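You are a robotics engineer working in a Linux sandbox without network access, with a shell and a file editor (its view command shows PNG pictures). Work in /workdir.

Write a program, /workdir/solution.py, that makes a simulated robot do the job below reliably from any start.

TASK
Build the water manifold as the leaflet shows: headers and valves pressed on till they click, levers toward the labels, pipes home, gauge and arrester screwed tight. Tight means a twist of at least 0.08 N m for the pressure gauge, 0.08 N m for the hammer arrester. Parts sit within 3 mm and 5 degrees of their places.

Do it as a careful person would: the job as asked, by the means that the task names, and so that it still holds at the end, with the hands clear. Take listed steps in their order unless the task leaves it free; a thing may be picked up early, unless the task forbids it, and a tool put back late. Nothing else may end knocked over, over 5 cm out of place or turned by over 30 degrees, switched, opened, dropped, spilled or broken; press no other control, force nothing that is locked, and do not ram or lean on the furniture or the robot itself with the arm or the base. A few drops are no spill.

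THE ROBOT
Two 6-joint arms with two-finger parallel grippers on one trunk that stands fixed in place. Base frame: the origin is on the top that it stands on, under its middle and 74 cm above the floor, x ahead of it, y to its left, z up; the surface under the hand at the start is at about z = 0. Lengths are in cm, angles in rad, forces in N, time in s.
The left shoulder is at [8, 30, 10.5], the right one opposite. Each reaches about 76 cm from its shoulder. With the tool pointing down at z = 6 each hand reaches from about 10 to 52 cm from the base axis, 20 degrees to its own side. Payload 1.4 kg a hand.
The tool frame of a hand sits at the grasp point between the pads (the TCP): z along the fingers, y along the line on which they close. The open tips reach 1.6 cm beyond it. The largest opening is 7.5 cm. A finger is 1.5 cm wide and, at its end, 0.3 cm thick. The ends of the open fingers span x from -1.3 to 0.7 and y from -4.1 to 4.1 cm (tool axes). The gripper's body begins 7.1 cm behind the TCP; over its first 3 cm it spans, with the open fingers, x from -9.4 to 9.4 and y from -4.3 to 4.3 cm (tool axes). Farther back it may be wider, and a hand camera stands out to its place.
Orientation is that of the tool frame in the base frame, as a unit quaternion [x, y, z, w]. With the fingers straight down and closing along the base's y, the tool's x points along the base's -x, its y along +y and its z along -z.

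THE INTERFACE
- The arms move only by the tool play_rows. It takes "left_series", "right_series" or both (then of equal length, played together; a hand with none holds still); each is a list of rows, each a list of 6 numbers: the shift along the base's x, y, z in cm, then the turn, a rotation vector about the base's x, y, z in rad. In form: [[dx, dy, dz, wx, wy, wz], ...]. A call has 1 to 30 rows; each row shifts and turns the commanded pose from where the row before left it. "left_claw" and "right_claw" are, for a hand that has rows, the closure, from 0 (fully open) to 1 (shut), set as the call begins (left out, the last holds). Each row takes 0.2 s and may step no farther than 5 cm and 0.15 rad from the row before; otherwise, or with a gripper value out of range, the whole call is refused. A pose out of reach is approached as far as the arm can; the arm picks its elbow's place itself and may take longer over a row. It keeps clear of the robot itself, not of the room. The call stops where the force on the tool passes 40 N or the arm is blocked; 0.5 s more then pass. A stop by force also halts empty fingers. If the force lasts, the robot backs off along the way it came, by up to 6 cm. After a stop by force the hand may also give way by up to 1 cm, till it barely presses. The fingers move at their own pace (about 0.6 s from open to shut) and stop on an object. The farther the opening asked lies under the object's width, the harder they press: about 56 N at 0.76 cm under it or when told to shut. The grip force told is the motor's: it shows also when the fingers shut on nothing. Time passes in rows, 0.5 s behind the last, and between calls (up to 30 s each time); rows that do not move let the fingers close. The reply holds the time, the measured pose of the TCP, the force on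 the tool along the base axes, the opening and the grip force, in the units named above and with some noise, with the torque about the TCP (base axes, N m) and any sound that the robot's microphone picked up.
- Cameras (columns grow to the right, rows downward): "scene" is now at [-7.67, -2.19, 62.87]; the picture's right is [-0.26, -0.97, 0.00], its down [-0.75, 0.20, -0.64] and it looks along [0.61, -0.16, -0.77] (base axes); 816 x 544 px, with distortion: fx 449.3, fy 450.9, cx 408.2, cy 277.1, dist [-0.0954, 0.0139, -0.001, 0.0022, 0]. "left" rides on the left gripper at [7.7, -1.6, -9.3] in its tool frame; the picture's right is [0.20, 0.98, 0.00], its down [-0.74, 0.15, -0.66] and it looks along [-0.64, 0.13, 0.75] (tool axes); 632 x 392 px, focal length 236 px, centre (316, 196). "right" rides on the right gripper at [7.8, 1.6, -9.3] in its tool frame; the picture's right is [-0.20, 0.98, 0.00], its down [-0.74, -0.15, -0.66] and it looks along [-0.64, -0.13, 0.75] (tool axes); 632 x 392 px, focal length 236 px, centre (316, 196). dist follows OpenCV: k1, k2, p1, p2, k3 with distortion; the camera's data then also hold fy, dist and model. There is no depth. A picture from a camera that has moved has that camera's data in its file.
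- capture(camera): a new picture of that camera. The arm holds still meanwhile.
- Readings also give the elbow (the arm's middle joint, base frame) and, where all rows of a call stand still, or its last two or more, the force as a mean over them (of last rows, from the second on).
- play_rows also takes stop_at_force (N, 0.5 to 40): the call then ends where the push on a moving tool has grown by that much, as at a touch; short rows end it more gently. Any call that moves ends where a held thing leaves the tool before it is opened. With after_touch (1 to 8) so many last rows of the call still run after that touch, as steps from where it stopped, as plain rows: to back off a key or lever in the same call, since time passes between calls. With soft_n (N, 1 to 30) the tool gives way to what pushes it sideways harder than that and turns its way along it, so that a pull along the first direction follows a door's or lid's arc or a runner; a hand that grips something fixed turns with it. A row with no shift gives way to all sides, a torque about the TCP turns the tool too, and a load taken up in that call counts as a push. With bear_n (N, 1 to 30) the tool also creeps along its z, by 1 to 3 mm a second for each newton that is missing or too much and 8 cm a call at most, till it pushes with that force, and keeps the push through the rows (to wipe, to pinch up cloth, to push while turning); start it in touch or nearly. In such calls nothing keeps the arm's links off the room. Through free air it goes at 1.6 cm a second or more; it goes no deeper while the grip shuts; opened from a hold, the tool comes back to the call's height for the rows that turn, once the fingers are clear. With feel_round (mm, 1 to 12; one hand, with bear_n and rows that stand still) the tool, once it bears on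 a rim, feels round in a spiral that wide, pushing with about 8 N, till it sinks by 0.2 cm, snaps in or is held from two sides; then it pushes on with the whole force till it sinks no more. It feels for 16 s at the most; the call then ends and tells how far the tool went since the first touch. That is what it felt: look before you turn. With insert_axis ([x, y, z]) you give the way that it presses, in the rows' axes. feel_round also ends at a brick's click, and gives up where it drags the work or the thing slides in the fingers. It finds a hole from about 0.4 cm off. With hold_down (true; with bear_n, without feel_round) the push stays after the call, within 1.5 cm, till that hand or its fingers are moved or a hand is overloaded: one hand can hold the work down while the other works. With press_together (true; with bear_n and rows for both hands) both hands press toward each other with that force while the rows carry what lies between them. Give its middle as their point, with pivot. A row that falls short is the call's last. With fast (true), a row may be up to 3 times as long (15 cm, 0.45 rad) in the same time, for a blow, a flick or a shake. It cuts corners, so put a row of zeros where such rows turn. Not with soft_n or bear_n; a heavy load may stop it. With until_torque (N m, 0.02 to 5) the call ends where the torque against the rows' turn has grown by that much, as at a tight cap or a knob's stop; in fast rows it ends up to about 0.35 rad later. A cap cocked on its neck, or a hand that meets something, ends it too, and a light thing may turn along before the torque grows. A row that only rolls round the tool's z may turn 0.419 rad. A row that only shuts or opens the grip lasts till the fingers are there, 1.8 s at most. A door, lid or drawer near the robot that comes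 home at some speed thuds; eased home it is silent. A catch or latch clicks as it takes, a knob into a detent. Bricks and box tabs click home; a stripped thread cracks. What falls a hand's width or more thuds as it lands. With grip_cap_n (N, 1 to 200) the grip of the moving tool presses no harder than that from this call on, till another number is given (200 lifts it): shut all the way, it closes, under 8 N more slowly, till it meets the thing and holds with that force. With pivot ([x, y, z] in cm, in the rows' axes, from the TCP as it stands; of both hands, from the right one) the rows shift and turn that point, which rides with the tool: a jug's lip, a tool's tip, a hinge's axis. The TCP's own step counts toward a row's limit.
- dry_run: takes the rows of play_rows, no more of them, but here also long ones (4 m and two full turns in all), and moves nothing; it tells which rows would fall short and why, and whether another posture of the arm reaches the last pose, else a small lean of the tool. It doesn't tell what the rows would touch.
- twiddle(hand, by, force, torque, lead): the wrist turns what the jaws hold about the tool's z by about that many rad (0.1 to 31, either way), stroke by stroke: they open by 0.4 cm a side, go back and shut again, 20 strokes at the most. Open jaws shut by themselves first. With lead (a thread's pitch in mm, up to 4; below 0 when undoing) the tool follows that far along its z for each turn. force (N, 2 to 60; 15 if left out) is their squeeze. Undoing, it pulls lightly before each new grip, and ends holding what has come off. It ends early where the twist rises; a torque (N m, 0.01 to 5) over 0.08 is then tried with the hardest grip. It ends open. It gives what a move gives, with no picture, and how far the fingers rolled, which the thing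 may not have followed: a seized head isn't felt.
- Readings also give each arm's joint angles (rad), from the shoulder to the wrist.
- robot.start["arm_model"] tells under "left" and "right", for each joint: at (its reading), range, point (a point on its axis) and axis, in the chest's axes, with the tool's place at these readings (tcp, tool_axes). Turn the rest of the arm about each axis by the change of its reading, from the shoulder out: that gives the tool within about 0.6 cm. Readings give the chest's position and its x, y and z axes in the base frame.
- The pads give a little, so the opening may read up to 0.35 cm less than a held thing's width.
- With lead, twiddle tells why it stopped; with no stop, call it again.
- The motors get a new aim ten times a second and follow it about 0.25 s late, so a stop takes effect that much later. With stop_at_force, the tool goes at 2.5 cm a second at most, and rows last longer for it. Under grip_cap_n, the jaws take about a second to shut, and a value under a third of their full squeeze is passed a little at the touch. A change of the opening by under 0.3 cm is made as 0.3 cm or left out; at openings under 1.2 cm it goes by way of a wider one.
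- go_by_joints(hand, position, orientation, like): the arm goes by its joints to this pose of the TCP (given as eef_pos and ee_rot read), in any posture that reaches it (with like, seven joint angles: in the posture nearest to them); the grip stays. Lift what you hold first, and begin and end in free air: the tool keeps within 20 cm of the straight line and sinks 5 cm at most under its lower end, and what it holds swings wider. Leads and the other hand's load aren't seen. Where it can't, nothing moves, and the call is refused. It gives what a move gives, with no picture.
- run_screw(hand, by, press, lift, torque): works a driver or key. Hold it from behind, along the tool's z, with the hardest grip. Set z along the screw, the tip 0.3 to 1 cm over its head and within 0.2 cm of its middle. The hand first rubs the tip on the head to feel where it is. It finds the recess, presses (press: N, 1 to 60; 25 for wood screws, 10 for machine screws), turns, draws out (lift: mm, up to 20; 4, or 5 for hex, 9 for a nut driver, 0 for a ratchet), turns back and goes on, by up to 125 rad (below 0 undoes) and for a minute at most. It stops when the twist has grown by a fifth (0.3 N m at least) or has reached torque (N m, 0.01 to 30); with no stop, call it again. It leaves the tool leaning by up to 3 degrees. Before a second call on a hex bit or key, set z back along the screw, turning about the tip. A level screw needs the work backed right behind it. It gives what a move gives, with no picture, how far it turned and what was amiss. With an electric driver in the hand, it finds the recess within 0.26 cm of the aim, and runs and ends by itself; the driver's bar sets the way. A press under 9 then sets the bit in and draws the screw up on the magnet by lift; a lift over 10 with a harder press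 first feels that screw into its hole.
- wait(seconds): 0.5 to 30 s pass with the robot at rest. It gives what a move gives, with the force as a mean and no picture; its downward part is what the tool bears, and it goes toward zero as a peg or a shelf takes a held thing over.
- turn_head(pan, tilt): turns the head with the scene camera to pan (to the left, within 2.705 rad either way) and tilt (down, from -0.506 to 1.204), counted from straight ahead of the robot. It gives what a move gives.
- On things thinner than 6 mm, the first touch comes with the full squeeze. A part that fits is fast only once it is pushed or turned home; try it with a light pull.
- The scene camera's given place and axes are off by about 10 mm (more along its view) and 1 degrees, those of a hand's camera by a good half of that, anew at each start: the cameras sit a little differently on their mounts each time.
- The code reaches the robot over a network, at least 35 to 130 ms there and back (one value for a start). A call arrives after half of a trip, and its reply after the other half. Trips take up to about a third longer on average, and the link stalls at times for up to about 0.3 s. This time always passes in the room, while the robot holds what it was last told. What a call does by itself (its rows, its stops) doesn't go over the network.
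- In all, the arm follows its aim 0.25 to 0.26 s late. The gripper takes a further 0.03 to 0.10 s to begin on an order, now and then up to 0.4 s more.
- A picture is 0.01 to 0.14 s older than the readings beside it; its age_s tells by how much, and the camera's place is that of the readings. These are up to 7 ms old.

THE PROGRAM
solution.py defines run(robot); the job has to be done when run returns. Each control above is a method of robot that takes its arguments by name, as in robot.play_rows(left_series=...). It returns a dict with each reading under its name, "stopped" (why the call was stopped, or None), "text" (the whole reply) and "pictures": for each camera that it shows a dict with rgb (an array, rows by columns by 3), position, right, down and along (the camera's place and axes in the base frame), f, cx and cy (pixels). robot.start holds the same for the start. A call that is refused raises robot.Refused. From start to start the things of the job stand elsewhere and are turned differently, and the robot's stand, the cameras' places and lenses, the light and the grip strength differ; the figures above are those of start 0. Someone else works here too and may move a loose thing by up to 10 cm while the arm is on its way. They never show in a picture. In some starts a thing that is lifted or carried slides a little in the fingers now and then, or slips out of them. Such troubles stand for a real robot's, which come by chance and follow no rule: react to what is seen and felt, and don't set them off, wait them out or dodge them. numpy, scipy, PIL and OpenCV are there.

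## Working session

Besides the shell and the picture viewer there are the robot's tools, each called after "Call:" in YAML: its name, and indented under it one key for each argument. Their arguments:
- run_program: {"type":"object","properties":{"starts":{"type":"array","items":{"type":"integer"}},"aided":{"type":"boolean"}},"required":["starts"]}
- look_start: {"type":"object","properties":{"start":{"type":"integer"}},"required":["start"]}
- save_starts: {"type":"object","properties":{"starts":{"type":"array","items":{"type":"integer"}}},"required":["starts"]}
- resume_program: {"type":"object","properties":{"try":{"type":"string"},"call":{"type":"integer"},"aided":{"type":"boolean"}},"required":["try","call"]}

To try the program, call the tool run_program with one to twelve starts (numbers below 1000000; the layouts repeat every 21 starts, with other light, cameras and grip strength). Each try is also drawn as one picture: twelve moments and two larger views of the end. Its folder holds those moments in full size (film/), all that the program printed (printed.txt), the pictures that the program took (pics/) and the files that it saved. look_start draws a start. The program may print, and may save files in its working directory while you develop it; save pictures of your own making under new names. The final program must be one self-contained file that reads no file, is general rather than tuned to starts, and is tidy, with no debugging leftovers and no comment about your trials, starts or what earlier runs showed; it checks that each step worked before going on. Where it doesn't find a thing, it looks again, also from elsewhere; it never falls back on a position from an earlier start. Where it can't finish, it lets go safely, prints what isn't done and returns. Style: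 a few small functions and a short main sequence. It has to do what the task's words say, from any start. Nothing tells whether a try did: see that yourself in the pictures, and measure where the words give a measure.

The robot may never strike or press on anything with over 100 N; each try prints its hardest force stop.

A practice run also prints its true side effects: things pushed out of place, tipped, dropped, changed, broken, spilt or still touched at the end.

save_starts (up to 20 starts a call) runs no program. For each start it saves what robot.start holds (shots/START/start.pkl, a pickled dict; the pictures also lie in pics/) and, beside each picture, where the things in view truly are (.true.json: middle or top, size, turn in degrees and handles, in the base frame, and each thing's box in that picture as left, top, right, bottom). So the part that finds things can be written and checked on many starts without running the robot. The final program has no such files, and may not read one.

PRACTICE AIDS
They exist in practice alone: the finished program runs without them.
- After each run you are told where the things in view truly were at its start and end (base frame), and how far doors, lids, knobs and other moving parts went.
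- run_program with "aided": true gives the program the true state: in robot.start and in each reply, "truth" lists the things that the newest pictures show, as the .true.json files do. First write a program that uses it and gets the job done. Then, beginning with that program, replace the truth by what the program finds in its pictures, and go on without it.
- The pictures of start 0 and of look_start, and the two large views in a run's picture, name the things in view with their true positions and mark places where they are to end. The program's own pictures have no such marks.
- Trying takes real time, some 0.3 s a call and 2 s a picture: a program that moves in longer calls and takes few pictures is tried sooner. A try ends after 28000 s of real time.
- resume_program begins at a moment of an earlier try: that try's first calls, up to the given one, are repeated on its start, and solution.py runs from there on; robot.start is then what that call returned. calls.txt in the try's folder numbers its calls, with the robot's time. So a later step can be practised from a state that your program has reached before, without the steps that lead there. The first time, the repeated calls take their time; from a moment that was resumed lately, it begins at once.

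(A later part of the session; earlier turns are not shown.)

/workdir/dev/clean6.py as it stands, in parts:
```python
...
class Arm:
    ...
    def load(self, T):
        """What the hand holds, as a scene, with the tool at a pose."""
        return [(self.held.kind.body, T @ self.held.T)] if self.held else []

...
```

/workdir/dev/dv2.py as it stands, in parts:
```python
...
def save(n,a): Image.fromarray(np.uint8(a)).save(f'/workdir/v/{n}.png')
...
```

Call:
run_program:
  starts: [76,77,78,79,80,81,82,83,84,85,86,87]

```text
start 76: the program ran to its end; ended at 2993 s after 1152 calls; force stops 0; side effects: none; picture: runs/028_start76/film.png
truly, at the start (base frame, cm): blue plastic pipe middle [40.8, -35.0, 5.4], turned -90.0 degrees; blue plastic pipe middle [40.8, -41.0, 5.4], turned -90.0 degrees; blue plastic pipe middle [40.8, -47.0, 5.4], turned -90.0 degrees; white plastic pipe middle [47.8, -35.0, 5.4], turned -90.0 degrees; red plastic pipe middle [47.8, -41.0, 5.4], turned -90.0 degrees; red plastic pipe middle [47.8, -47.0, 5.4], turned -90.0 degrees; cold water header middle [39.5, 33.3, 3.7], turned 7.0 degrees; pressure gauge middle [19.7, 1.8, 3.2], turned -135.0 degrees; blue lever valve middle [22.9, -28.7, 2.0], turned -38.0 degrees; blue lever valve middle [18.9, -56.4, 1.1], turned -120.0 degrees; blue lever valve middle [14.4, -32.9, 1.1], turned -160.0 degrees; blue lever valve middle [34.2, -34.0, 2.0], turned -176.0 degrees; hot water header middle [32.0, 22.9, 2.5], turned -18.0 degrees; hammer arrester middle [49.6, 22.7, 2.2], turned 154.0 degrees; red lever valve middle [37.8, -55.2, 1.7], turned -29.0 degrees; red lever valve middle [34.8, -50.4, 2.0], turned -61.0 degrees
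truly, at the end (base frame, cm): blue plastic pipe middle [32.8, -12.2, 14.3], turned -168.0 degrees; blue plastic pipe middle [32.8, -6.7, 14.3], turned 29.0 degrees; blue plastic pipe middle [32.8, -1.2, 14.3], turned -36.0 degrees; white plastic pipe middle [32.8, -17.7, 14.3], turned -155.0 degrees; red plastic pipe middle [42.8, -1.2, 14.3], turned 9.0 degrees; red plastic pipe middle [42.8, -6.7, 14.3], turned -91.0 degrees; cold water header middle [32.8, -9.5, 4.6], turned -90.0 degrees; pressure gauge middle [32.8, -24.0, 7.4], turned -160.0 degrees; blue lever valve middle [32.3, -1.1, 8.6], turned -91.0 degrees; blue lever valve middle [32.3, -6.7, 8.6], turned -89.0 degrees; blue lever valve middle [32.3, -12.2, 8.6], turned -89.0 degrees; blue lever valve middle [32.3, -17.7, 8.6], turned -90.0 degrees; hot water header middle [42.8, -4.0, 4.6], turned -90.0 degrees; hammer arrester middle [42.8, -13.0, 9.8], turned -151.0 degrees; red lever valve middle [42.3, -1.2, 8.6], turned -89.0 degrees; red lever valve middle [42.3, -6.7, 8.6], turned -90.0 degrees
Trying again: the blue lever valve isn't where it was
Trying again: something is in the fingers' way
The manifold is built.

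start 77: the program ran to its end; ended at 3014 s after 1248 calls; force stops 0; side effects: none; picture: runs/028_start77/film.png
truly, at the start (base frame, cm): blue plastic pipe middle [40.8, -35.0, 5.4], turned -90.0 degrees; blue plastic pipe middle [40.8, -41.0, 5.4], turned -90.0 degrees; blue plastic pipe middle [40.8, -47.0, 5.4], turned -90.0 degrees; white plastic pipe middle [47.8, -35.0, 5.4], turned -90.0 degrees; red plastic pipe middle [47.8, -41.0, 5.4], turned -90.0 degrees; red plastic pipe middle [47.8, -47.0, 5.4], turned -90.0 degrees; cold water header middle [36.1, 13.5, 3.7], turned 0.0 degrees; pressure gauge middle [21.5, 30.9, 3.2], turned -73.0 degrees; blue lever valve middle [16.6, -51.2, 1.6], turned 107.0 degrees; blue lever valve middle [16.7, -13.5, 1.6], turned 100.0 degrees; blue lever valve middle [23.0, -52.6, 2.0], turned -24.0 degrees; blue lever valve middle [50.4, -25.1, 2.0], turned 75.0 degrees; hot water header middle [31.7, 29.3, 2.4], turned -64.0 degrees; hammer arrester middle [44.8, 26.0, 2.1], turned 109.0 degrees; red lever valve middle [47.1, -52.2, 2.0], turned -72.0 degrees; red lever valve middle [31.4, -51.2, 2.0], turned 105.0 degrees
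truly, at the end (base frame, cm): blue plastic pipe middle [32.8, -12.2, 14.3], turned 10.0 degrees; blue plastic pipe middle [32.7, -1.2, 14.3], turned -65.0 degrees; blue plastic pipe middle [32.8, -6.7, 14.3], turned -157.0 degrees; white plastic pipe middle [32.7, -17.7, 14.3], turned -71.0 degrees; red plastic pipe middle [42.8, -1.2, 14.3], turned -3.0 degrees; red plastic pipe middle [42.8, -6.7, 14.3], turned -128.0 degrees; cold water header middle [32.8, -9.5, 4.6], turned -90.0 degrees; pressure gauge middle [32.8, -24.0, 7.4], turned -119.0 degrees; blue lever valve middle [32.3, -1.2, 8.6], turned -90.0 degrees; blue lever valve middle [32.3, -6.7, 8.6], turned -91.0 degrees; blue lever valve middle [32.3, -17.7, 8.6], turned -90.0 degrees; blue lever valve middle [32.3, -12.2, 8.6], turned -90.0 degrees; hot water header middle [42.8, -4.0, 4.6], turned -90.0 degrees; hammer arrester middle [42.8, -13.0, 9.8], turned 174.0 degrees; red lever valve middle [42.3, -1.2, 8.6], turned -91.0 degrees; red lever valve middle [42.3, -6.7, 8.6], turned -89.0 degrees
Trying again: there is no room for the left hand
Trying again: no clear way for the left arm
Trying again: no clear way for the left arm
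Trying again: no clear way for the left arm
Trying again: the left hand doesn't get to its place
Trying again: stopped in row 3 (right hand): the arm was blocked; the commanded pose is now the measured one
Trying again: the right hand doesn't get to its place
Trying again: the right hand doesn't get to its place
Trying again: the right hand doesn't get to its place
The manifold is built.

start 78: the program ran to its end; ended at 3173 s after 1287 calls; force stops 0; side effects: none; picture: runs/028_start78/film.png
truly, at the start (base frame, cm): blue plastic pipe middle [40.8, -35.0, 5.4], turned -90.0 degrees; blue plastic pipe middle [40.8, -41.0, 5.4], turned -90.0 degrees; blue plastic pipe middle [40.8, -47.0, 5.4], turned -90.0 degrees; white plastic pipe middle [47.8, -35.0, 5.4], turned -90.0 degrees; red plastic pipe middle [47.8, -41.0, 5.4], turned -90.0 degrees; red plastic pipe middle [47.8, -47.0, 5.4], turned -90.0 degrees; cold water header middle [36.1, 13.5, 3.7], turned 0.0 degrees; pressure gauge middle [26.3, 30.8, 3.2], turned 8.0 degrees; blue lever valve middle [23.9, -56.8, 1.3], turned -54.0 degrees; blue lever valve middle [18.8, -21.6, 2.0], turned 111.0 degrees; blue lever valve middle [22.3, -27.9, 2.0], turned 104.0 degrees; blue lever valve middle [31.3, -34.0, 4.3], turned -90.0 degrees; hot water header middle [39.8, 22.1, 2.5], turned 4.0 degrees; hammer arrester middle [33.9, 28.8, 2.1], turned -129.0 degrees; red lever valve middle [34.6, -41.9, 2.0], turned 131.0 degrees; red lever valve middle [37.3, -53.3, 2.0], turned 145.0 degrees
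truly, at the end (base frame, cm): blue plastic pipe middle [32.7, -12.2, 14.3], turned -171.0 degrees; blue plastic pipe middle [32.7, -1.2, 14.3], turned 79.0 degrees; blue plastic pipe middle [32.7, -6.8, 14.3], turned -144.0 degrees; white plastic pipe middle [32.7, -17.8, 14.3], turned -158.0 degrees; red plastic pipe middle [42.7, -1.2, 14.3], turned 2.0 degrees; red plastic pipe middle [42.8, -6.7, 14.3], turned -143.0 degrees; cold water header middle [32.8, -9.5, 4.6], turned -90.0 degrees; pressure gauge middle [32.8, -24.0, 7.4], turned -24.0 degrees; blue lever valve middle [32.2, -12.2, 8.6], turned -90.0 degrees; blue lever valve middle [32.2, -6.7, 8.6], turned -90.0 degrees; blue lever valve middle [32.2, -1.2, 8.6], turned -91.0 degrees; blue lever valve middle [32.2, -17.7, 8.6], turned -90.0 degrees; hot water header middle [42.8, -4.0, 4.6], turned -90.0 degrees; hammer arrester middle [42.8, -13.0, 9.8], turned -143.0 degrees; red lever valve middle [42.2, -6.7, 8.6], turned -89.0 degrees; red lever valve middle [42.2, -1.2, 8.6], turned -89.0 degrees
Trying again: the cold water header didn't go in
The manifold is built.

start 79: the program ran to its end; ended at 1489 s after 452 calls; force stops 0; side effects: none; picture: runs/028_start79/film.png
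truly, at the start (base frame, cm): blue plastic pipe middle [40.8, -35.0, 5.4], turned -90.0 degrees; blue plastic pipe middle [40.8, -41.0, 5.4], turned -90.0 degrees; blue plastic pipe middle [40.8, -47.0, 5.4], turned -90.0 degrees; white plastic pipe middle [47.8, -35.0, 5.4], turned -90.0 degrees; red plastic pipe middle [47.8, -41.0, 5.4], turned -90.0 degrees; red plastic pipe middle [47.8, -47.0, 5.4], turned -90.0 degrees; cold water header middle [36.1, 13.5, 3.7], turned 0.0 degrees; pressure gauge middle [27.1, 31.9, 3.2], turned 62.0 degrees; blue lever valve middle [16.1, -30.5, 1.5], turned 141.0 degrees; blue lever valve middle [17.1, -18.4, 1.3], turned 164.0 degrees; blue lever valve middle [19.8, -56.8, 1.1], turned -74.0 degrees; blue lever valve middle [33.9, -30.6, 2.0], turned 57.0 degrees; hot water header middle [36.1, 20.5, 3.7], turned 0.0 degrees; hammer arrester middle [46.1, 30.4, 2.2], turned 13.0 degrees; red lever valve middle [34.0, -55.4, 1.4], turned -90.0 degrees; red lever valve middle [45.4, -56.8, 1.5], turned -53.0 degrees
truly, at the end (base frame, cm): blue plastic pipe middle [40.8, -35.0, 5.4], turned -90.0 degrees; blue plastic pipe middle [40.8, -41.0, 5.4], turned -90.0 degrees; blue plastic pipe middle [40.8, -47.0, 5.4], turned -90.0 degrees; white plastic pipe middle [47.8, -35.0, 5.4], turned -90.0 degrees; red plastic pipe middle [47.8, -41.0, 5.4], turned -90.0 degrees; red plastic pipe middle [47.8, -47.0, 5.4], turned -90.0 degrees; cold water header middle [32.8, -9.5, 4.6], turned -90.0 degrees; pressure gauge middle [24.4, 19.1, 2.9], turned 59.0 degrees; blue lever valve middle [16.1, -30.5, 1.5], turned 142.0 degrees; blue lever valve middle [17.1, -18.4, 1.3], turned 164.0 degrees; blue lever valve middle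 [19.8, -56.8, 1.1], turned -74.0 degrees; blue lever valve middle [33.9, -30.6, 2.0], turned 57.0 degrees; hot water header middle [42.8, -4.0, 4.6], turned -90.0 degrees; hammer arrester middle [42.8, -13.0, 9.8], turned 176.0 degrees; red lever valve middle [34.0, -55.7, 1.1], turned -90.0 degrees; red lever valve middle [45.4, -56.8, 1.5], turned -53.0 degrees
Trying again: the pressure gauge isn't where it was
Trying again: the pressure gauge isn't where it was
Trying again: the pressure gauge isn't where it was
Trying again: the pressure gauge isn't where it was
Trying again: the pressure gauge isn't where it was
Trying again: the pressure gauge isn't where it was
Trying again: the pressure gauge isn't where it was
Trying again: the pressure gauge isn't where it was
Stopped: the pressure gauge isn't where it was
Not done: pressure gauge, red lever valve, red lever valve, blue lever valve, blue lever valve, blue lever valve, blue lever valve, red plastic pipe, red plastic pipe, blue plastic pipe, blue plastic pipe, blue plastic pipe, white plastic pipe

start 80: the program ran to its end; ended at 2819 s after 1064 calls; force stops 0; side effects: none; picture: runs/028_start80/film.png
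truly, at the start (base frame, cm): blue plastic pipe middle [40.8, -35.0, 5.4], turned -90.0 degrees; blue plastic pipe middle [40.8, -41.0, 5.4], turned -90.0 degrees; blue plastic pipe middle [40.8, -47.0, 5.4], turned -90.0 degrees; white plastic pipe middle [47.8, -35.0, 5.4], turned -90.0 degrees; red plastic pipe middle [47.8, -41.0, 5.4], turned -90.0 degrees; red plastic pipe middle [47.8, -47.0, 5.4], turned -90.0 degrees; cold water header middle [36.1, 13.5, 3.7], turned 0.0 degrees; pressure gauge middle [24.6, 30.8, 3.2], turned 48.0 degrees; blue lever valve middle [16.9, -21.4, 1.6], turned 118.0 degrees; blue lever valve middle [28.3, -54.0, 1.7], turned -96.0 degrees; blue lever valve middle [29.3, -46.8, 2.0], turned -42.0 degrees; blue lever valve middle [36.5, -33.2, 2.0], turned -36.0 degrees; hot water header middle [36.1, 20.5, 3.7], turned 0.0 degrees; hammer arrester middle [41.2, 25.1, 2.2], turned -90.0 degrees; red lever valve middle [43.9, -52.3, 2.0], turned 96.0 degrees; red lever valve middle [38.1, -51.1, 2.0], turned 3.0 degrees
truly, at the end (base frame, cm): blue plastic pipe middle [32.8, -12.1, 14.3], turned -51.0 degrees; blue plastic pipe middle [32.8, -6.6, 14.3], turned 28.0 degrees; blue plastic pipe middle [32.8, -1.1, 14.3], turned 32.0 degrees; white plastic pipe middle [32.8, -17.6, 14.3], turned -119.0 degrees; red plastic pipe middle [42.8, -1.1, 14.3], turned 52.0 degrees; red plastic pipe middle [42.8, -6.7, 14.3], turned -83.0 degrees; cold water header middle [32.8, -9.4, 4.6], turned -90.0 degrees; pressure gauge middle [32.8, -23.9, 7.4], turned -23.0 degrees; blue lever valve middle [32.3, -17.6, 8.6], turned -90.0 degrees; blue lever valve middle [32.3, -6.7, 8.6], turned -89.0 degrees; blue lever valve middle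 [32.3, -12.2, 8.6], turned -90.0 degrees; blue lever valve middle [32.3, -1.2, 8.6], turned -89.0 degrees; hot water header middle [42.8, -4.0, 4.6], turned -90.0 degrees; hammer arrester middle [42.8, -13.0, 9.8], turned -133.0 degrees; red lever valve middle [42.3, -1.2, 8.6], turned -88.0 degrees; red lever valve middle [42.3, -6.7, 8.6], turned -89.0 degrees
Trying again: stopped in row 6 (left hand): the held thing left the tool; the commanded pose is now the measured one
Trying again: stopped in row 7 (right hand): the held thing left the tool; the commanded pose is now the measured one
Trying again: the red lever valve isn't where it was
Trying again: stopped in row 5 (right hand): the held thing left the tool; the commanded pose is now the measured one
The manifold is built.

start 81: the program ran to its end; ended at 3325 s after 1179 calls; force stops 0; side effects: none; picture: runs/028_start81/film.png
truly, at the start (base frame, cm): blue plastic pipe middle [40.8, -35.0, 5.4], turned -90.0 degrees; blue plastic pipe middle [40.8, -41.0, 5.4], turned -90.0 degrees; blue plastic pipe middle [40.8, -47.0, 5.4], turned -90.0 degrees; white plastic pipe middle [47.8, -35.0, 5.4], turned -90.0 degrees; red plastic pipe middle [47.8, -41.0, 5.4], turned -90.0 degrees; red plastic pipe middle [47.8, -47.0, 5.4], turned -90.0 degrees; cold water header middle [32.5, 13.2, 3.7], turned -179.0 degrees; pressure gauge middle [22.5, 32.6, 3.2], turned 69.0 degrees; blue lever valve middle [21.9, -43.7, 2.0], turned -154.0 degrees; blue lever valve middle [21.6, -16.7, 2.0], turned 99.0 degrees; blue lever valve middle [22.9, -56.9, 1.5], turned -32.0 degrees; blue lever valve middle [36.9, -33.5, 2.1], turned -5.0 degrees; hot water header middle [36.1, 20.5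, 3.7], turned 0.0 degrees; hammer arrester middle [42.6, 32.7, 2.1], turned -157.0 degrees; red lever valve middle [34.8, -48.5, 2.0], turned -29.0 degrees; red lever valve middle [48.2, -55.8, 1.1], turned 91.0 degrees
truly, at the end (base frame, cm): blue plastic pipe middle [32.8, -6.7, 14.3], turned -122.0 degrees; blue plastic pipe middle [32.7, -12.2, 14.3], turned -116.0 degrees; blue plastic pipe middle [32.8, -1.2, 14.3], turned -60.0 degrees; white plastic pipe middle [32.7, -17.7, 14.3], turned -150.0 degrees; red plastic pipe middle [42.8, -1.2, 14.3], turned 0.0 degrees; red plastic pipe middle [42.8, -6.7, 14.3], turned -133.0 degrees; cold water header middle [32.8, -9.5, 4.6], turned -90.0 degrees; pressure gauge middle [32.7, -24.0, 7.4], turned -47.0 degrees; blue lever valve middle [32.2, -12.2, 8.6], turned -90.0 degrees; blue lever valve middle [32.3, -1.2, 8.6], turned -91.0 degrees; blue lever valve middle [32.3, -6.7, 8.6], turned -89.0 degrees; blue lever valve middle [32.2, -17.7, 8.6], turned -90.0 degrees; hot water header middle [42.8, -4.0, 4.6], turned -90.0 degrees; hammer arrester middle [42.8, -13.0, 9.8], turned 143.0 degrees; red lever valve middle [42.3, -1.2, 8.6], turned -90.0 degrees; red lever valve middle [42.3, -6.7, 8.6], turned -90.0 degrees
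Trying again: the red lever valve isn't where it was
Trying again: the red lever valve isn't where it was
Trying again: there is no room for the right hand
Trying again: there is no room for the right hand
Trying again: the red lever valve isn't where it was
Trying again: the red lever valve isn't where it was
Trying again: the red lever valve isn't where it was
Trying again: something is in the fingers' way
The manifold is built.

start 82: the program ran to its end; ended at 3236 s after 1196 calls; force stops 0; side effects: none; picture: runs/028_start82/film.png
truly, at the start (base frame, cm): blue plastic pipe middle [40.8, -35.0, 5.4], turned -90.0 degrees; blue plastic pipe middle [40.8, -41.0, 5.4], turned -90.0 degrees; blue plastic pipe middle [40.8, -47.0, 5.4], turned -90.0 degrees; white plastic pipe middle [47.8, -35.0, 5.4], turned -90.0 degrees; red plastic pipe middle [47.8, -41.0, 5.4], turned -90.0 degrees; red plastic pipe middle [47.8, -47.0, 5.4], turned -90.0 degrees; cold water header middle [36.1, 13.5, 3.7], turned 0.0 degrees; pressure gauge middle [28.6, 26.9, 3.2], turned -67.0 degrees; blue lever valve middle [19.8, -55.7, 1.1], turned -90.0 degrees; blue lever valve middle [17.3, -14.5, 1.5], turned 166.0 degrees; blue lever valve middle [29.5, -46.6, 2.0], turned 147.0 degrees; blue lever valve middle [33.6, -32.1, 2.0], turned 37.0 degrees; hot water header middle [36.1, 20.5, 3.7], turned 0.0 degrees; hammer arrester middle [50.6, 28.6, 2.2], turned 50.0 degrees; red lever valve middle [52.9, -40.5, 2.0], turned 165.0 degrees; red lever valve middle [35.1, -49.3, 2.0], turned 156.0 degrees
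truly, at the end (base frame, cm): blue plastic pipe middle [32.7, -6.7, 14.3], turned -169.0 degrees; blue plastic pipe middle [32.7, -12.2, 14.3], turned -11.0 degrees; blue plastic pipe middle [32.7, -1.2, 14.3], turned -67.0 degrees; white plastic pipe middle [32.7, -17.7, 14.3], turned -34.0 degrees; red plastic pipe middle [42.7, -6.7, 14.3], turned -62.0 degrees; red plastic pipe middle [42.7, -1.2, 14.3], turned -93.0 degrees; cold water header middle [32.8, -9.5, 4.6], turned -90.0 degrees; pressure gauge middle [32.7, -24.0, 7.4], turned 149.0 degrees; blue lever valve middle [32.2, -12.2, 8.6], turned -88.0 degrees; blue lever valve middle [32.2, -1.2, 8.6], turned -88.0 degrees; blue lever valve middle [32.2, -6.7, 8.6], turned -89.0 degrees; blue lever valve middle [32.2, -17.7, 8.6], turned -88.0 degrees; hot water header middle [42.8, -4.0, 4.6], turned -90.0 degrees; hammer arrester middle [42.8, -13.0, 9.8], turned -25.0 degrees; red lever valve middle [42.2, -6.7, 8.6], turned -88.0 degrees; red lever valve middle [42.2, -1.2, 8.6], turned -89.0 degrees
Trying again: the right hand doesn't get to its place
Trying again: something is in the fingers' way
Trying again: the blue lever valve isn't where it was
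Trying again: the blue lever valve isn't where it was
The manifold is built.

start 83: the program ran to its end; ended at 3505 s after 1414 calls; force stops 0; side effects: none; picture: runs/028_start83/film.png
truly, at the start (base frame, cm): blue plastic pipe middle [40.8, -35.0, 5.4], turned -90.0 degrees; blue plastic pipe middle [40.8, -41.0, 5.4], turned -90.0 degrees; blue plastic pipe middle [40.8, -47.0, 5.4], turned -90.0 degrees; white plastic pipe middle [47.8, -35.0, 5.4], turned -90.0 degrees; red plastic pipe middle [47.8, -41.0, 5.4], turned -90.0 degrees; red plastic pipe middle [47.8, -47.0, 5.4], turned -90.0 degrees; cold water header middle [36.1, 13.5, 3.7], turned 0.0 degrees; pressure gauge middle [11.0, 2.7, 2.3], turned -34.0 degrees; blue lever valve middle [20.4, -21.0, 2.0], turned -171.0 degrees; blue lever valve middle [25.5, -45.2, 2.0], turned -137.0 degrees; blue lever valve middle [28.0, -54.4, 1.9], turned -150.0 degrees; blue lever valve middle [31.3, -34.0, 4.3], turned -90.0 degrees; hot water header middle [47.6, 33.6, 2.1], turned -125.0 degrees; hammer arrester middle [52.6, 26.1, 2.1], turned -129.0 degrees; red lever valve middle [37.9, -54.8, 1.8], turned -123.0 degrees; red lever valve middle [34.7, -47.9, 2.0], turned 165.0 degrees
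truly, at the end (base frame, cm): blue plastic pipe middle [32.8, -12.2, 14.3], turned -53.0 degrees; blue plastic pipe middle [32.8, -6.6, 14.3], turned 29.0 degrees; blue plastic pipe middle [32.8, -1.1, 14.3], turned 24.0 degrees; white plastic pipe middle [32.8, -17.7, 14.3], turned 0.0 degrees; red plastic pipe middle [42.8, -1.1, 14.3], turned 51.0 degrees; red plastic pipe middle [42.8, -6.7, 14.3], turned -87.0 degrees; cold water header middle [32.8, -9.4, 4.6], turned -90.0 degrees; pressure gauge middle [32.8, -23.9, 7.4], turned -154.0 degrees; blue lever valve middle [32.3, -1.1, 8.6], turned -89.0 degrees; blue lever valve middle [32.3, -17.7, 8.6], turned -89.0 degrees; blue lever valve middle [32.3, -6.6, 8.6], turned -91.0 degrees; blue lever valve middle [32.3, -12.1, 8.6], turned -89.0 degrees; hot water header middle [42.8, -4.0, 4.6], turned -90.0 degrees; hammer arrester middle [42.8, -13.0, 9.8], turned 174.0 degrees; red lever valve middle [42.3, -1.2, 8.6], turned -91.0 degrees; red lever valve middle [42.3, -6.7, 8.6], turned -90.0 degrees
Trying again: the blue lever valve isn't where it was
Trying again: the blue lever valve isn't where it was
Trying again: stopped in row 8 (right hand): the arm was blocked; the commanded pose is now the measured one
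Trying again: the red plastic pipe didn't go in
Trying again: stopped in row 8 (right hand): the arm was blocked; the commanded pose is now the measured one
The manifold is built.

start 84: the program ran to its end; ended at 2844 s after 1083 calls; force stops 0; side effects: none; picture: runs/028_start84/film.png
truly, at the start (base frame, cm): blue plastic pipe middle [40.8, -35.0, 5.4], turned -90.0 degrees; blue plastic pipe middle [40.8, -41.0, 5.4], turned -90.0 degrees; blue plastic pipe middle [40.8, -47.0, 5.4], turned -90.0 degrees; white plastic pipe middle [47.8, -35.0, 5.4], turned -90.0 degrees; red plastic pipe middle [47.8, -41.0, 5.4], turned -90.0 degrees; red plastic pipe middle [47.8, -47.0, 5.4], turned -90.0 degrees; cold water header middle [36.1, 13.5, 3.7], turned 0.0 degrees; pressure gauge middle [22.3, 29.5, 3.2], turned -96.0 degrees; blue lever valve middle [21.6, -54.6, 1.7], turned -124.0 degrees; blue lever valve middle [16.9, -18.8, 1.6], turned -99.0 degrees; blue lever valve middle [14.7, -55.0, 1.1], turned 141.0 degrees; blue lever valve middle [31.3, -34.0, 4.3], turned -90.0 degrees; hot water header middle [36.1, 20.5, 3.7], turned 0.0 degrees; hammer arrester middle [40.2, 27.1, 2.2], turned -16.0 degrees; red lever valve middle [40.3, -55.6, 1.7], turned -135.0 degrees; red lever valve middle [34.4, -41.4, 2.0], turned -19.0 degrees
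truly, at the end (base frame, cm): blue plastic pipe middle [32.6, -12.2, 14.3], turned -177.0 degrees; blue plastic pipe middle [32.7, -1.2, 14.3], turned 30.0 degrees; blue plastic pipe middle [32.7, -6.7, 14.3], turned -40.0 degrees; white plastic pipe middle [32.7, -17.7, 14.3], turned -101.0 degrees; red plastic pipe middle [42.7, -1.2, 14.3], turned 0.0 degrees; red plastic pipe middle [42.8, -6.7, 14.3], turned -62.0 degrees; cold water header middle [32.8, -9.5, 4.6], turned -90.0 degrees; pressure gauge middle [32.7, -24.0, 7.4], turned -158.0 degrees; blue lever valve middle [32.2, -6.7, 8.6], turned -89.0 degrees; blue lever valve middle [32.2, -17.7, 8.6], turned -89.0 degrees; blue lever valve middle [32.2, -1.2, 8.6], turned -91.0 degrees; blue lever valve middle [32.2, -12.2, 8.6], turned -89.0 degrees; hot water header middle [42.8, -4.0, 4.6], turned -90.0 degrees; hammer arrester middle [42.8, -13.0, 9.8], turned -178.0 degrees; red lever valve middle [42.2, -1.2, 8.6], turned -89.0 degrees; red lever valve middle [42.2, -6.7, 8.6], turned -89.0 degrees
Trying again: there is no room for the right hand
Trying again: the blue lever valve isn't where it was
The manifold is built.

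start 85: the program ran to its end; ended at 5584 s after 1906 calls; force stops 1, the hardest at 42 N; side effects: none; picture: runs/028_start85/film.png
truly, at the start (base frame, cm): blue plastic pipe middle [40.8, -35.0, 5.4], turned -90.0 degrees; blue plastic pipe middle [40.8, -41.0, 5.4], turned -90.0 degrees; blue plastic pipe middle [40.8, -47.0, 5.4], turned -90.0 degrees; white plastic pipe middle [47.8, -35.0, 5.4], turned -90.0 degrees; red plastic pipe middle [47.8, -41.0, 5.4], turned -90.0 degrees; red plastic pipe middle [47.8, -47.0, 5.4], turned -90.0 degrees; cold water header middle [36.1, 13.5, 3.7], turned 0.0 degrees; pressure gauge middle [23.2, 28.1, 3.2], turned 112.0 degrees; blue lever valve middle [14.5, -53.8, 1.1], turned -149.0 degrees; blue lever valve middle [14.4, -19.5, 1.1], turned -106.0 degrees; blue lever valve middle [24.8, -50.6, 2.0], turned 62.0 degrees; blue lever valve middle [47.4, -30.9, 2.0], turned -87.0 degrees; hot water header middle [36.1, 20.5, 3.7], turned 0.0 degrees; hammer arrester middle [47.3, 31.3, 2.2], turned -50.0 degrees; red lever valve middle [33.8, -42.4, 2.0], turned 133.0 degrees; red lever valve middle [47.1, -57.5, 1.3], turned -42.0 degrees
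truly, at the end (base frame, cm): blue plastic pipe middle [41.0, -34.9, 5.4], turned -90.0 degrees; blue plastic pipe middle [41.0, -40.9, 5.4], turned -90.0 degrees; blue plastic pipe middle [41.0, -46.9, 5.4], turned -90.0 degrees; white plastic pipe middle [48.0, -34.9, 5.4], turned -90.0 degrees; red plastic pipe middle [48.0, -40.9, 5.4], turned -90.0 degrees; red plastic pipe middle [48.0, -46.9, 5.4], turned -90.0 degrees; cold water header middle [37.7, -0.8, 4.6], turned -106.0 degrees; pressure gauge middle [33.7, -14.7, 7.4], turned 130.0 degrees; blue lever valve middle [39.4, 7.3, 8.6], turned -104.0 degrees; blue lever valve middle [22.8, -25.2, 2.0], turned -150.0 degrees; blue lever valve middle [37.9, 2.1, 8.6], turned -105.0 degrees; blue lever valve middle [47.6, -30.8, 2.0], turned -87.0 degrees; hot water header middle [48.8, 1.8, 4.6], turned -106.0 degrees; hammer arrester middle [46.3, -6.9, 9.8], turned 178.0 degrees; red lever valve middle [49.0, 4.6, 8.6], turned -104.0 degrees; red lever valve middle [47.5, -0.7, 8.6], turned -105.0 degrees
Trying again: the hot water header can't be lined up
Trying again: the red lever valve isn't where it was
Trying again: stopped in row 14 (right hand): the held thing left the tool; the commanded pose is now the measured one
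Trying again: the blue lever valve isn't where it was
Trying again: there is no room for the right hand
Trying again: there is no room for the right hand
Trying again: the blue lever valve isn't where it was
Trying again: the blue lever valve isn't where it was
Trying again: stopped in row 5 (right hand): the held thing left the tool; the commanded pose is now the measured one
Trying again: the left hand doesn't get to its place
Trying again: something is in the fingers' way
Trying again: the left hand doesn't get to its place
Trying again: the blue lever valve can't be lined up
Trying again: something is in the fingers' way
Trying again: something is in the fingers' way
Trying again: stopped in row 22 (right hand): the held thing left the tool; the commanded pose is now the measured one
Trying again: stopped in row 5 (right hand): the force on the tool passed its limit at 42 N (the readings are from after the stop); the commanded pose is now the measured one
Trying again: the blue lever valve can't be lined up
Trying again: there is no room for the left hand
Trying again: the blue lever valve isn't where it was
Trying again: the blue lever valve can't be lined up
Trying again: the blue lever valve can't be lined up
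Trying again: there is no room for the right hand
Trying again: the blue lever valve can't be lined up
Trying again: the blue lever valve can't be lined up
Trying again: the blue lever valve can't be lined up
Trying again: there is no room for the left hand
Trying again: the blue lever valve isn't where it was
Trying again: the blue lever valve isn't where it was
Trying again: the blue lever valve can't be lined up
Trying again: the blue lever valve can't be lined up
Trying again: the blue lever valve isn't where it was
Stopped: the blue lever valve isn't where it was
Not done: blue lever valve, blue lever valve, red plastic pipe, red plastic pipe, blue plastic pipe, blue plastic pipe, blue plastic pipe, white plastic pipe

start 86: the program ran to its end; ended at 2833 s after 1069 calls; force stops 0; side effects: none; picture: runs/028_start86/film.png
truly, at the start (base frame, cm): blue plastic pipe middle [40.8, -35.0, 5.4], turned -90.0 degrees; blue plastic pipe middle [40.8, -41.0, 5.4], turned -90.0 degrees; blue plastic pipe middle [40.8, -47.0, 5.4], turned -90.0 degrees; white plastic pipe middle [47.8, -35.0, 5.4], turned -90.0 degrees; red plastic pipe middle [47.8, -41.0, 5.4], turned -90.0 degrees; red plastic pipe middle [47.8, -47.0, 5.4], turned -90.0 degrees; cold water header middle [36.1, 13.5, 3.7], turned 0.0 degrees; pressure gauge middle [27.5, 25.8, 3.2], turned -90.0 degrees; blue lever valve middle [16.9, -21.3, 1.6], turned -166.0 degrees; blue lever valve middle [16.8, -53.6, 1.1], turned -12.0 degrees; blue lever valve middle [30.6, -37.4, 2.0], turned 66.0 degrees; blue lever valve middle [31.3, -34.0, 4.3], turned -90.0 degrees; hot water header middle [46.1, 19.1, 2.5], turned 5.0 degrees; hammer arrester middle [39.0, 32.2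, 2.2], turned 81.0 degrees; red lever valve middle [45.6, -52.5, 2.0], turned -104.0 degrees; red lever valve middle [37.7, -55.2, 1.7], turned -135.0 degrees
truly, at the end (base frame, cm): blue plastic pipe middle [32.7, -12.2, 14.3], turned -152.0 degrees; blue plastic pipe middle [32.8, -1.1, 14.3], turned -41.0 degrees; blue plastic pipe middle [32.8, -6.7, 14.3], turned -8.0 degrees; white plastic pipe middle [32.7, -17.6, 14.3], turned -149.0 degrees; red plastic pipe middle [42.8, -1.2, 14.3], turned -5.0 degrees; red plastic pipe middle [42.8, -6.6, 14.3], turned -91.0 degrees; cold water header middle [32.8, -9.4, 4.6], turned -90.0 degrees; pressure gauge middle [32.8, -23.9, 7.4], turned -157.0 degrees; blue lever valve middle [32.3, -12.2, 8.6], turned -89.0 degrees; blue lever valve middle [32.2, -17.7, 8.6], turned -89.0 degrees; blue lever valve middle [32.3, -6.7, 8.6], turned -89.0 degrees; blue lever valve middle [32.3, -1.2, 8.6], turned -88.0 degrees; hot water header middle [42.8, -3.9, 4.6], turned -90.0 degrees; hammer arrester middle [42.8, -12.9, 9.8], turned 159.0 degrees; red lever valve middle [42.3, -1.1, 8.6], turned -91.0 degrees; red lever valve middle [42.3, -6.7, 8.6], turned -89.0 degrees
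The manifold is built.

start 87: the program ran to its end; ended at 3166 s after 1253 calls; force stops 0; side effects: none; picture: runs/028_start87/film.png
truly, at the start (base frame, cm): blue plastic pipe middle [40.8, -35.0, 5.4], turned -90.0 degrees; blue plastic pipe middle [40.8, -41.0, 5.4], turned -90.0 degrees; blue plastic pipe middle [40.8, -47.0, 5.4], turned -90.0 degrees; white plastic pipe middle [47.8, -35.0, 5.4], turned -90.0 degrees; red plastic pipe middle [47.8, -41.0, 5.4], turned -90.0 degrees; red plastic pipe middle [47.8, -47.0, 5.4], turned -90.0 degrees; cold water header middle [36.1, 13.5, 3.7], turned 0.0 degrees; pressure gauge middle [26.8, 30.9, 3.2], turned 108.0 degrees; blue lever valve middle [29.4, -47.4, 2.0], turned 3.0 degrees; blue lever valve middle [23.8, -43.9, 2.0], turned 126.0 degrees; blue lever valve middle [24.8, -58.5, 1.1], turned -117.0 degrees; blue lever valve middle [50.0, -23.7, 2.0], turned -164.0 degrees; hot water header middle [36.1, 20.5, 3.7], turned 0.0 degrees; hammer arrester middle [51.1, 23.0, 2.1], turned -129.0 degrees; red lever valve middle [46.9, -56.2, 1.6], turned -156.0 degrees; red lever valve middle [35.6, -41.3, 2.0], turned 174.0 degrees
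truly, at the end (base frame, cm): blue plastic pipe middle [32.8, -12.3, 14.3], turned 4.0 degrees; blue plastic pipe middle [32.8, -6.8, 14.3], turned -3.0 degrees; blue plastic pipe middle [32.8, -1.3, 14.3], turned -39.0 degrees; white plastic pipe middle [32.8, -17.8, 14.3], turned -149.0 degrees; red plastic pipe middle [42.8, -1.2, 14.3], turned 9.0 degrees; red plastic pipe middle [42.8, -6.7, 14.3], turned -83.0 degrees; cold water header middle [32.8, -9.5, 4.6], turned -90.0 degrees; pressure gauge middle [32.8, -24.0, 7.4], turned -13.0 degrees; blue lever valve middle [32.3, -12.2, 8.6], turned -89.0 degrees; blue lever valve middle [32.3, -17.8, 8.6], turned -89.0 degrees; blue lever valve middle [32.3, -6.7, 8.6], turned -89.0 degrees; blue lever valve middle [32.3, -1.2, 8.6], turned -90.0 degrees; hot water header middle [42.8, -4.0, 4.6], turned -90.0 degrees; hammer arrester middle [42.8, -13.0, 9.8], turned 60.0 degrees; red lever valve middle [42.3, -1.2, 8.6], turned -90.0 degrees; red lever valve middle [42.3, -6.7, 8.6], turned -90.0 degrees
Trying again: the hot water header can't be lined up
The manifold is built.
```

View /workdir/runs/028_start79/film.png

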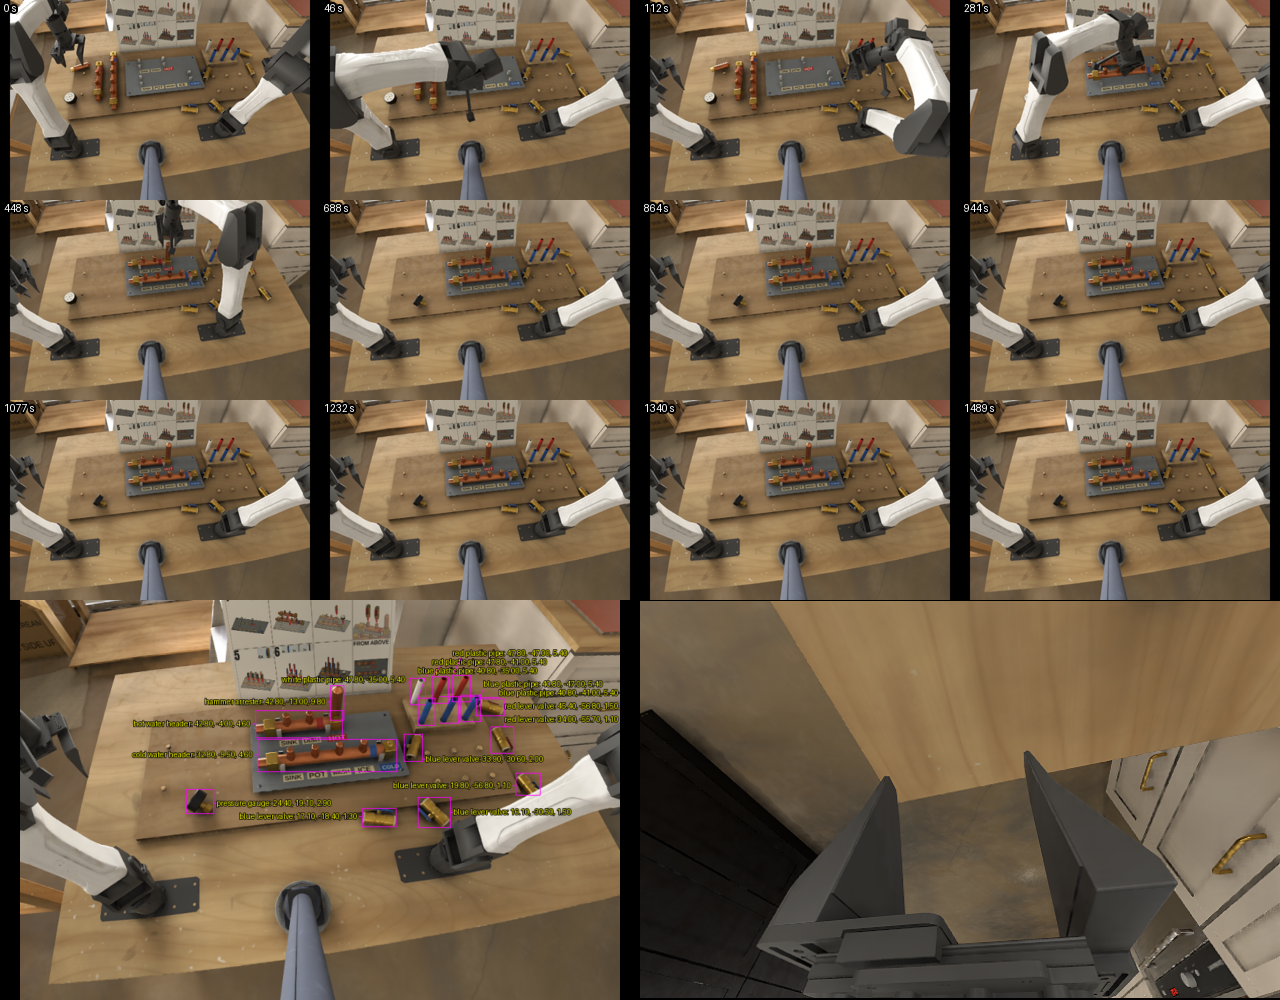

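```bash
cd /workdir/runs; ls 028_start79 028_start79/pics | tr '\n' ' ' | sed 's/[0-9]*_[a-z]*.json //g'; echo; cat 028_start79/pics/$(ls 028_start79/pics | tail -2 | head -1); echo; tail -5 028_start79/calls.txt; ls 028_start85/pics | wc -l
```

```text
028_start79: calls.txt film film.png pics printed.txt solution.py  028_start79/pics: 000_left.png 000_right.png 000_scene.png 003_scene.png 004_scene.png 005_left.png 007_right.png 011_scene.png 014_left.png 016_left.png 019_left.png 023_left.png 025_left.png 028_left.png 030_left.png 036_right.png 040_right.png 045_right.png 049_right.png 051_right.png 054_right.png 057_right.png 059_right.png 062_right.png 065_right.png 067_right.png 071_left.png 075_left.png 083_left.png 086_left.png 089_left.png 091_left.png 094_left.png 096_left.png 098_left.png 100_left.png 104_left.png 112_left.png 116_left.png 120_left.png 128_left.png 131_left.png 134_left.png 136_left.png 138_left.png 141_left.png 143_left.png 146_left.png 155_left.png 159_left.png 163_left.png 166_left.png 175_left.png 178_left.png 191_right.png 198_right.png 201_right.png 204_right.png 206_right.png 209_right.png 213_right.png 291_right.png 297_left.png 301_left.png 304_left.png 307_scene.png 310_right.png 312_right.png 315_left.png 317_scene.png 320_right.png 324_left.png 326_scene.png 329_right.png 331_right.png 333_scene.png 336_right.png 339_scene.png 343_right.png 346_right.png 351_left.png 353_scene.png 355_right.png 357_scene.png 360_right.png 363_scene.png 365_right.png 368_left.png 370_scene.png 373_right.png 376_right.png 379_left.png 381_scene.png 384_right.png 387_scene.png 389_right.png 391_scene.png 395_right.png 398_right.png 401_scene.png 403_right.png 405_scene.png 407_right.png 409_scene.png 413_right.png 416_right.png 419_scene.png 421_right.png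 423_scene.png 425_right.png 427_scene.png 430_right.png 433_right.png 435_scene.png 437_right.png 440_left.png 442_scene.png 445_right.png 449_left.png 451_scene.png 453_left.png 455_scene.png 458_right.png 461_scene.png 465_right.png 468_right.png 472_left.png 474_scene.png 476_right.png 478_scene.png 480_right.png 482_right.png 485_scene.png 489_right.png 492_right.png 
{"position": [32.74, -25.87, 27.07], "right": [-0.6765, -0.7363, 0.0163], "down": [-0.6746, 0.6283, 0.3875], "along": [-0.2956, 0.2512, -0.9218], "f": 235.7, "cx": 316.0, "cy": 196.0, "age_s": 0.018}
448 1466.5 s play_rows
449 1472.8 s play_rows
450 1473.0 s capture
451 1483.8 s play_rows
452 1489.2 s play_rows
850
```

```bash
cd /workdir/dev; cat > z2.py <<'EOF'
import sys,glob,json,numpy as np,cv2
from PIL import Image
r,s=sys.argv[1:3]; cols=int(sys.argv[3]); sc=float(sys.argv[4]); ims=[]
for p in sys.argv[5:]:
    f=glob.glob(f'/workdir/runs/{int(r):03d}_start{s}/pics/{int(p):03d}_*.png')[0]
    im=np.array(Image.open(f).convert('RGB')); 
    if 'scene' not in f: im=np.ascontiguousarray(im[::-1,::-1])
    im=cv2.resize(im,(int(632*sc),int(392*sc)),interpolation=cv2.INTER_AREA)
    j=json.load(open(f[:-4]+'.json'))
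    cv2.putText(im,f.split('/')[-1][:-4]+' %s'%np.round(j['position']).astype(int),(3,14),0,0.45,(0,255,0),1); ims.append(im)
while len(ims)%cols: ims.append(ims[0]*0)
Image.fromarray(np.vstack([np.hstack(ims[k:k+cols]) for k in range(0,len(ims),cols)])).save('/workdir/v/a.png')
EOF
python3 z2.py 28 79 3 0.75 297 301 304 307 310 312 315 320 324 329 331 351; grep -n capture ../runs/028_start79/calls.txt | sed -n '58,80p' | tr '\n' ';'
```

```text
181:181 445.9 s capture;252:252 643.4 s capture;257:257 659.9 s capture;261:261 674.7 s capture;264:264 680.5 s capture;266:266 688.1 s capture;269:269 698.8 s capture;271:271 706.7 s capture;274:274 718.0 s capture;276:276 722.6 s capture;279:279 735.7 s capture;283:283 751.9 s capture;285:285 757.0 s capture;288:288 769.9 s capture;290:290 778.7 s capture;292:292 787.4 s capture;295:295 804.1 s capture;298:298 820.4 s capture;302:302 839.1 s capture;305:305 847.2 s capture;309:309 867.0 s capture;311:311 871.5 s capture;313:313 882.0 s capture;
```

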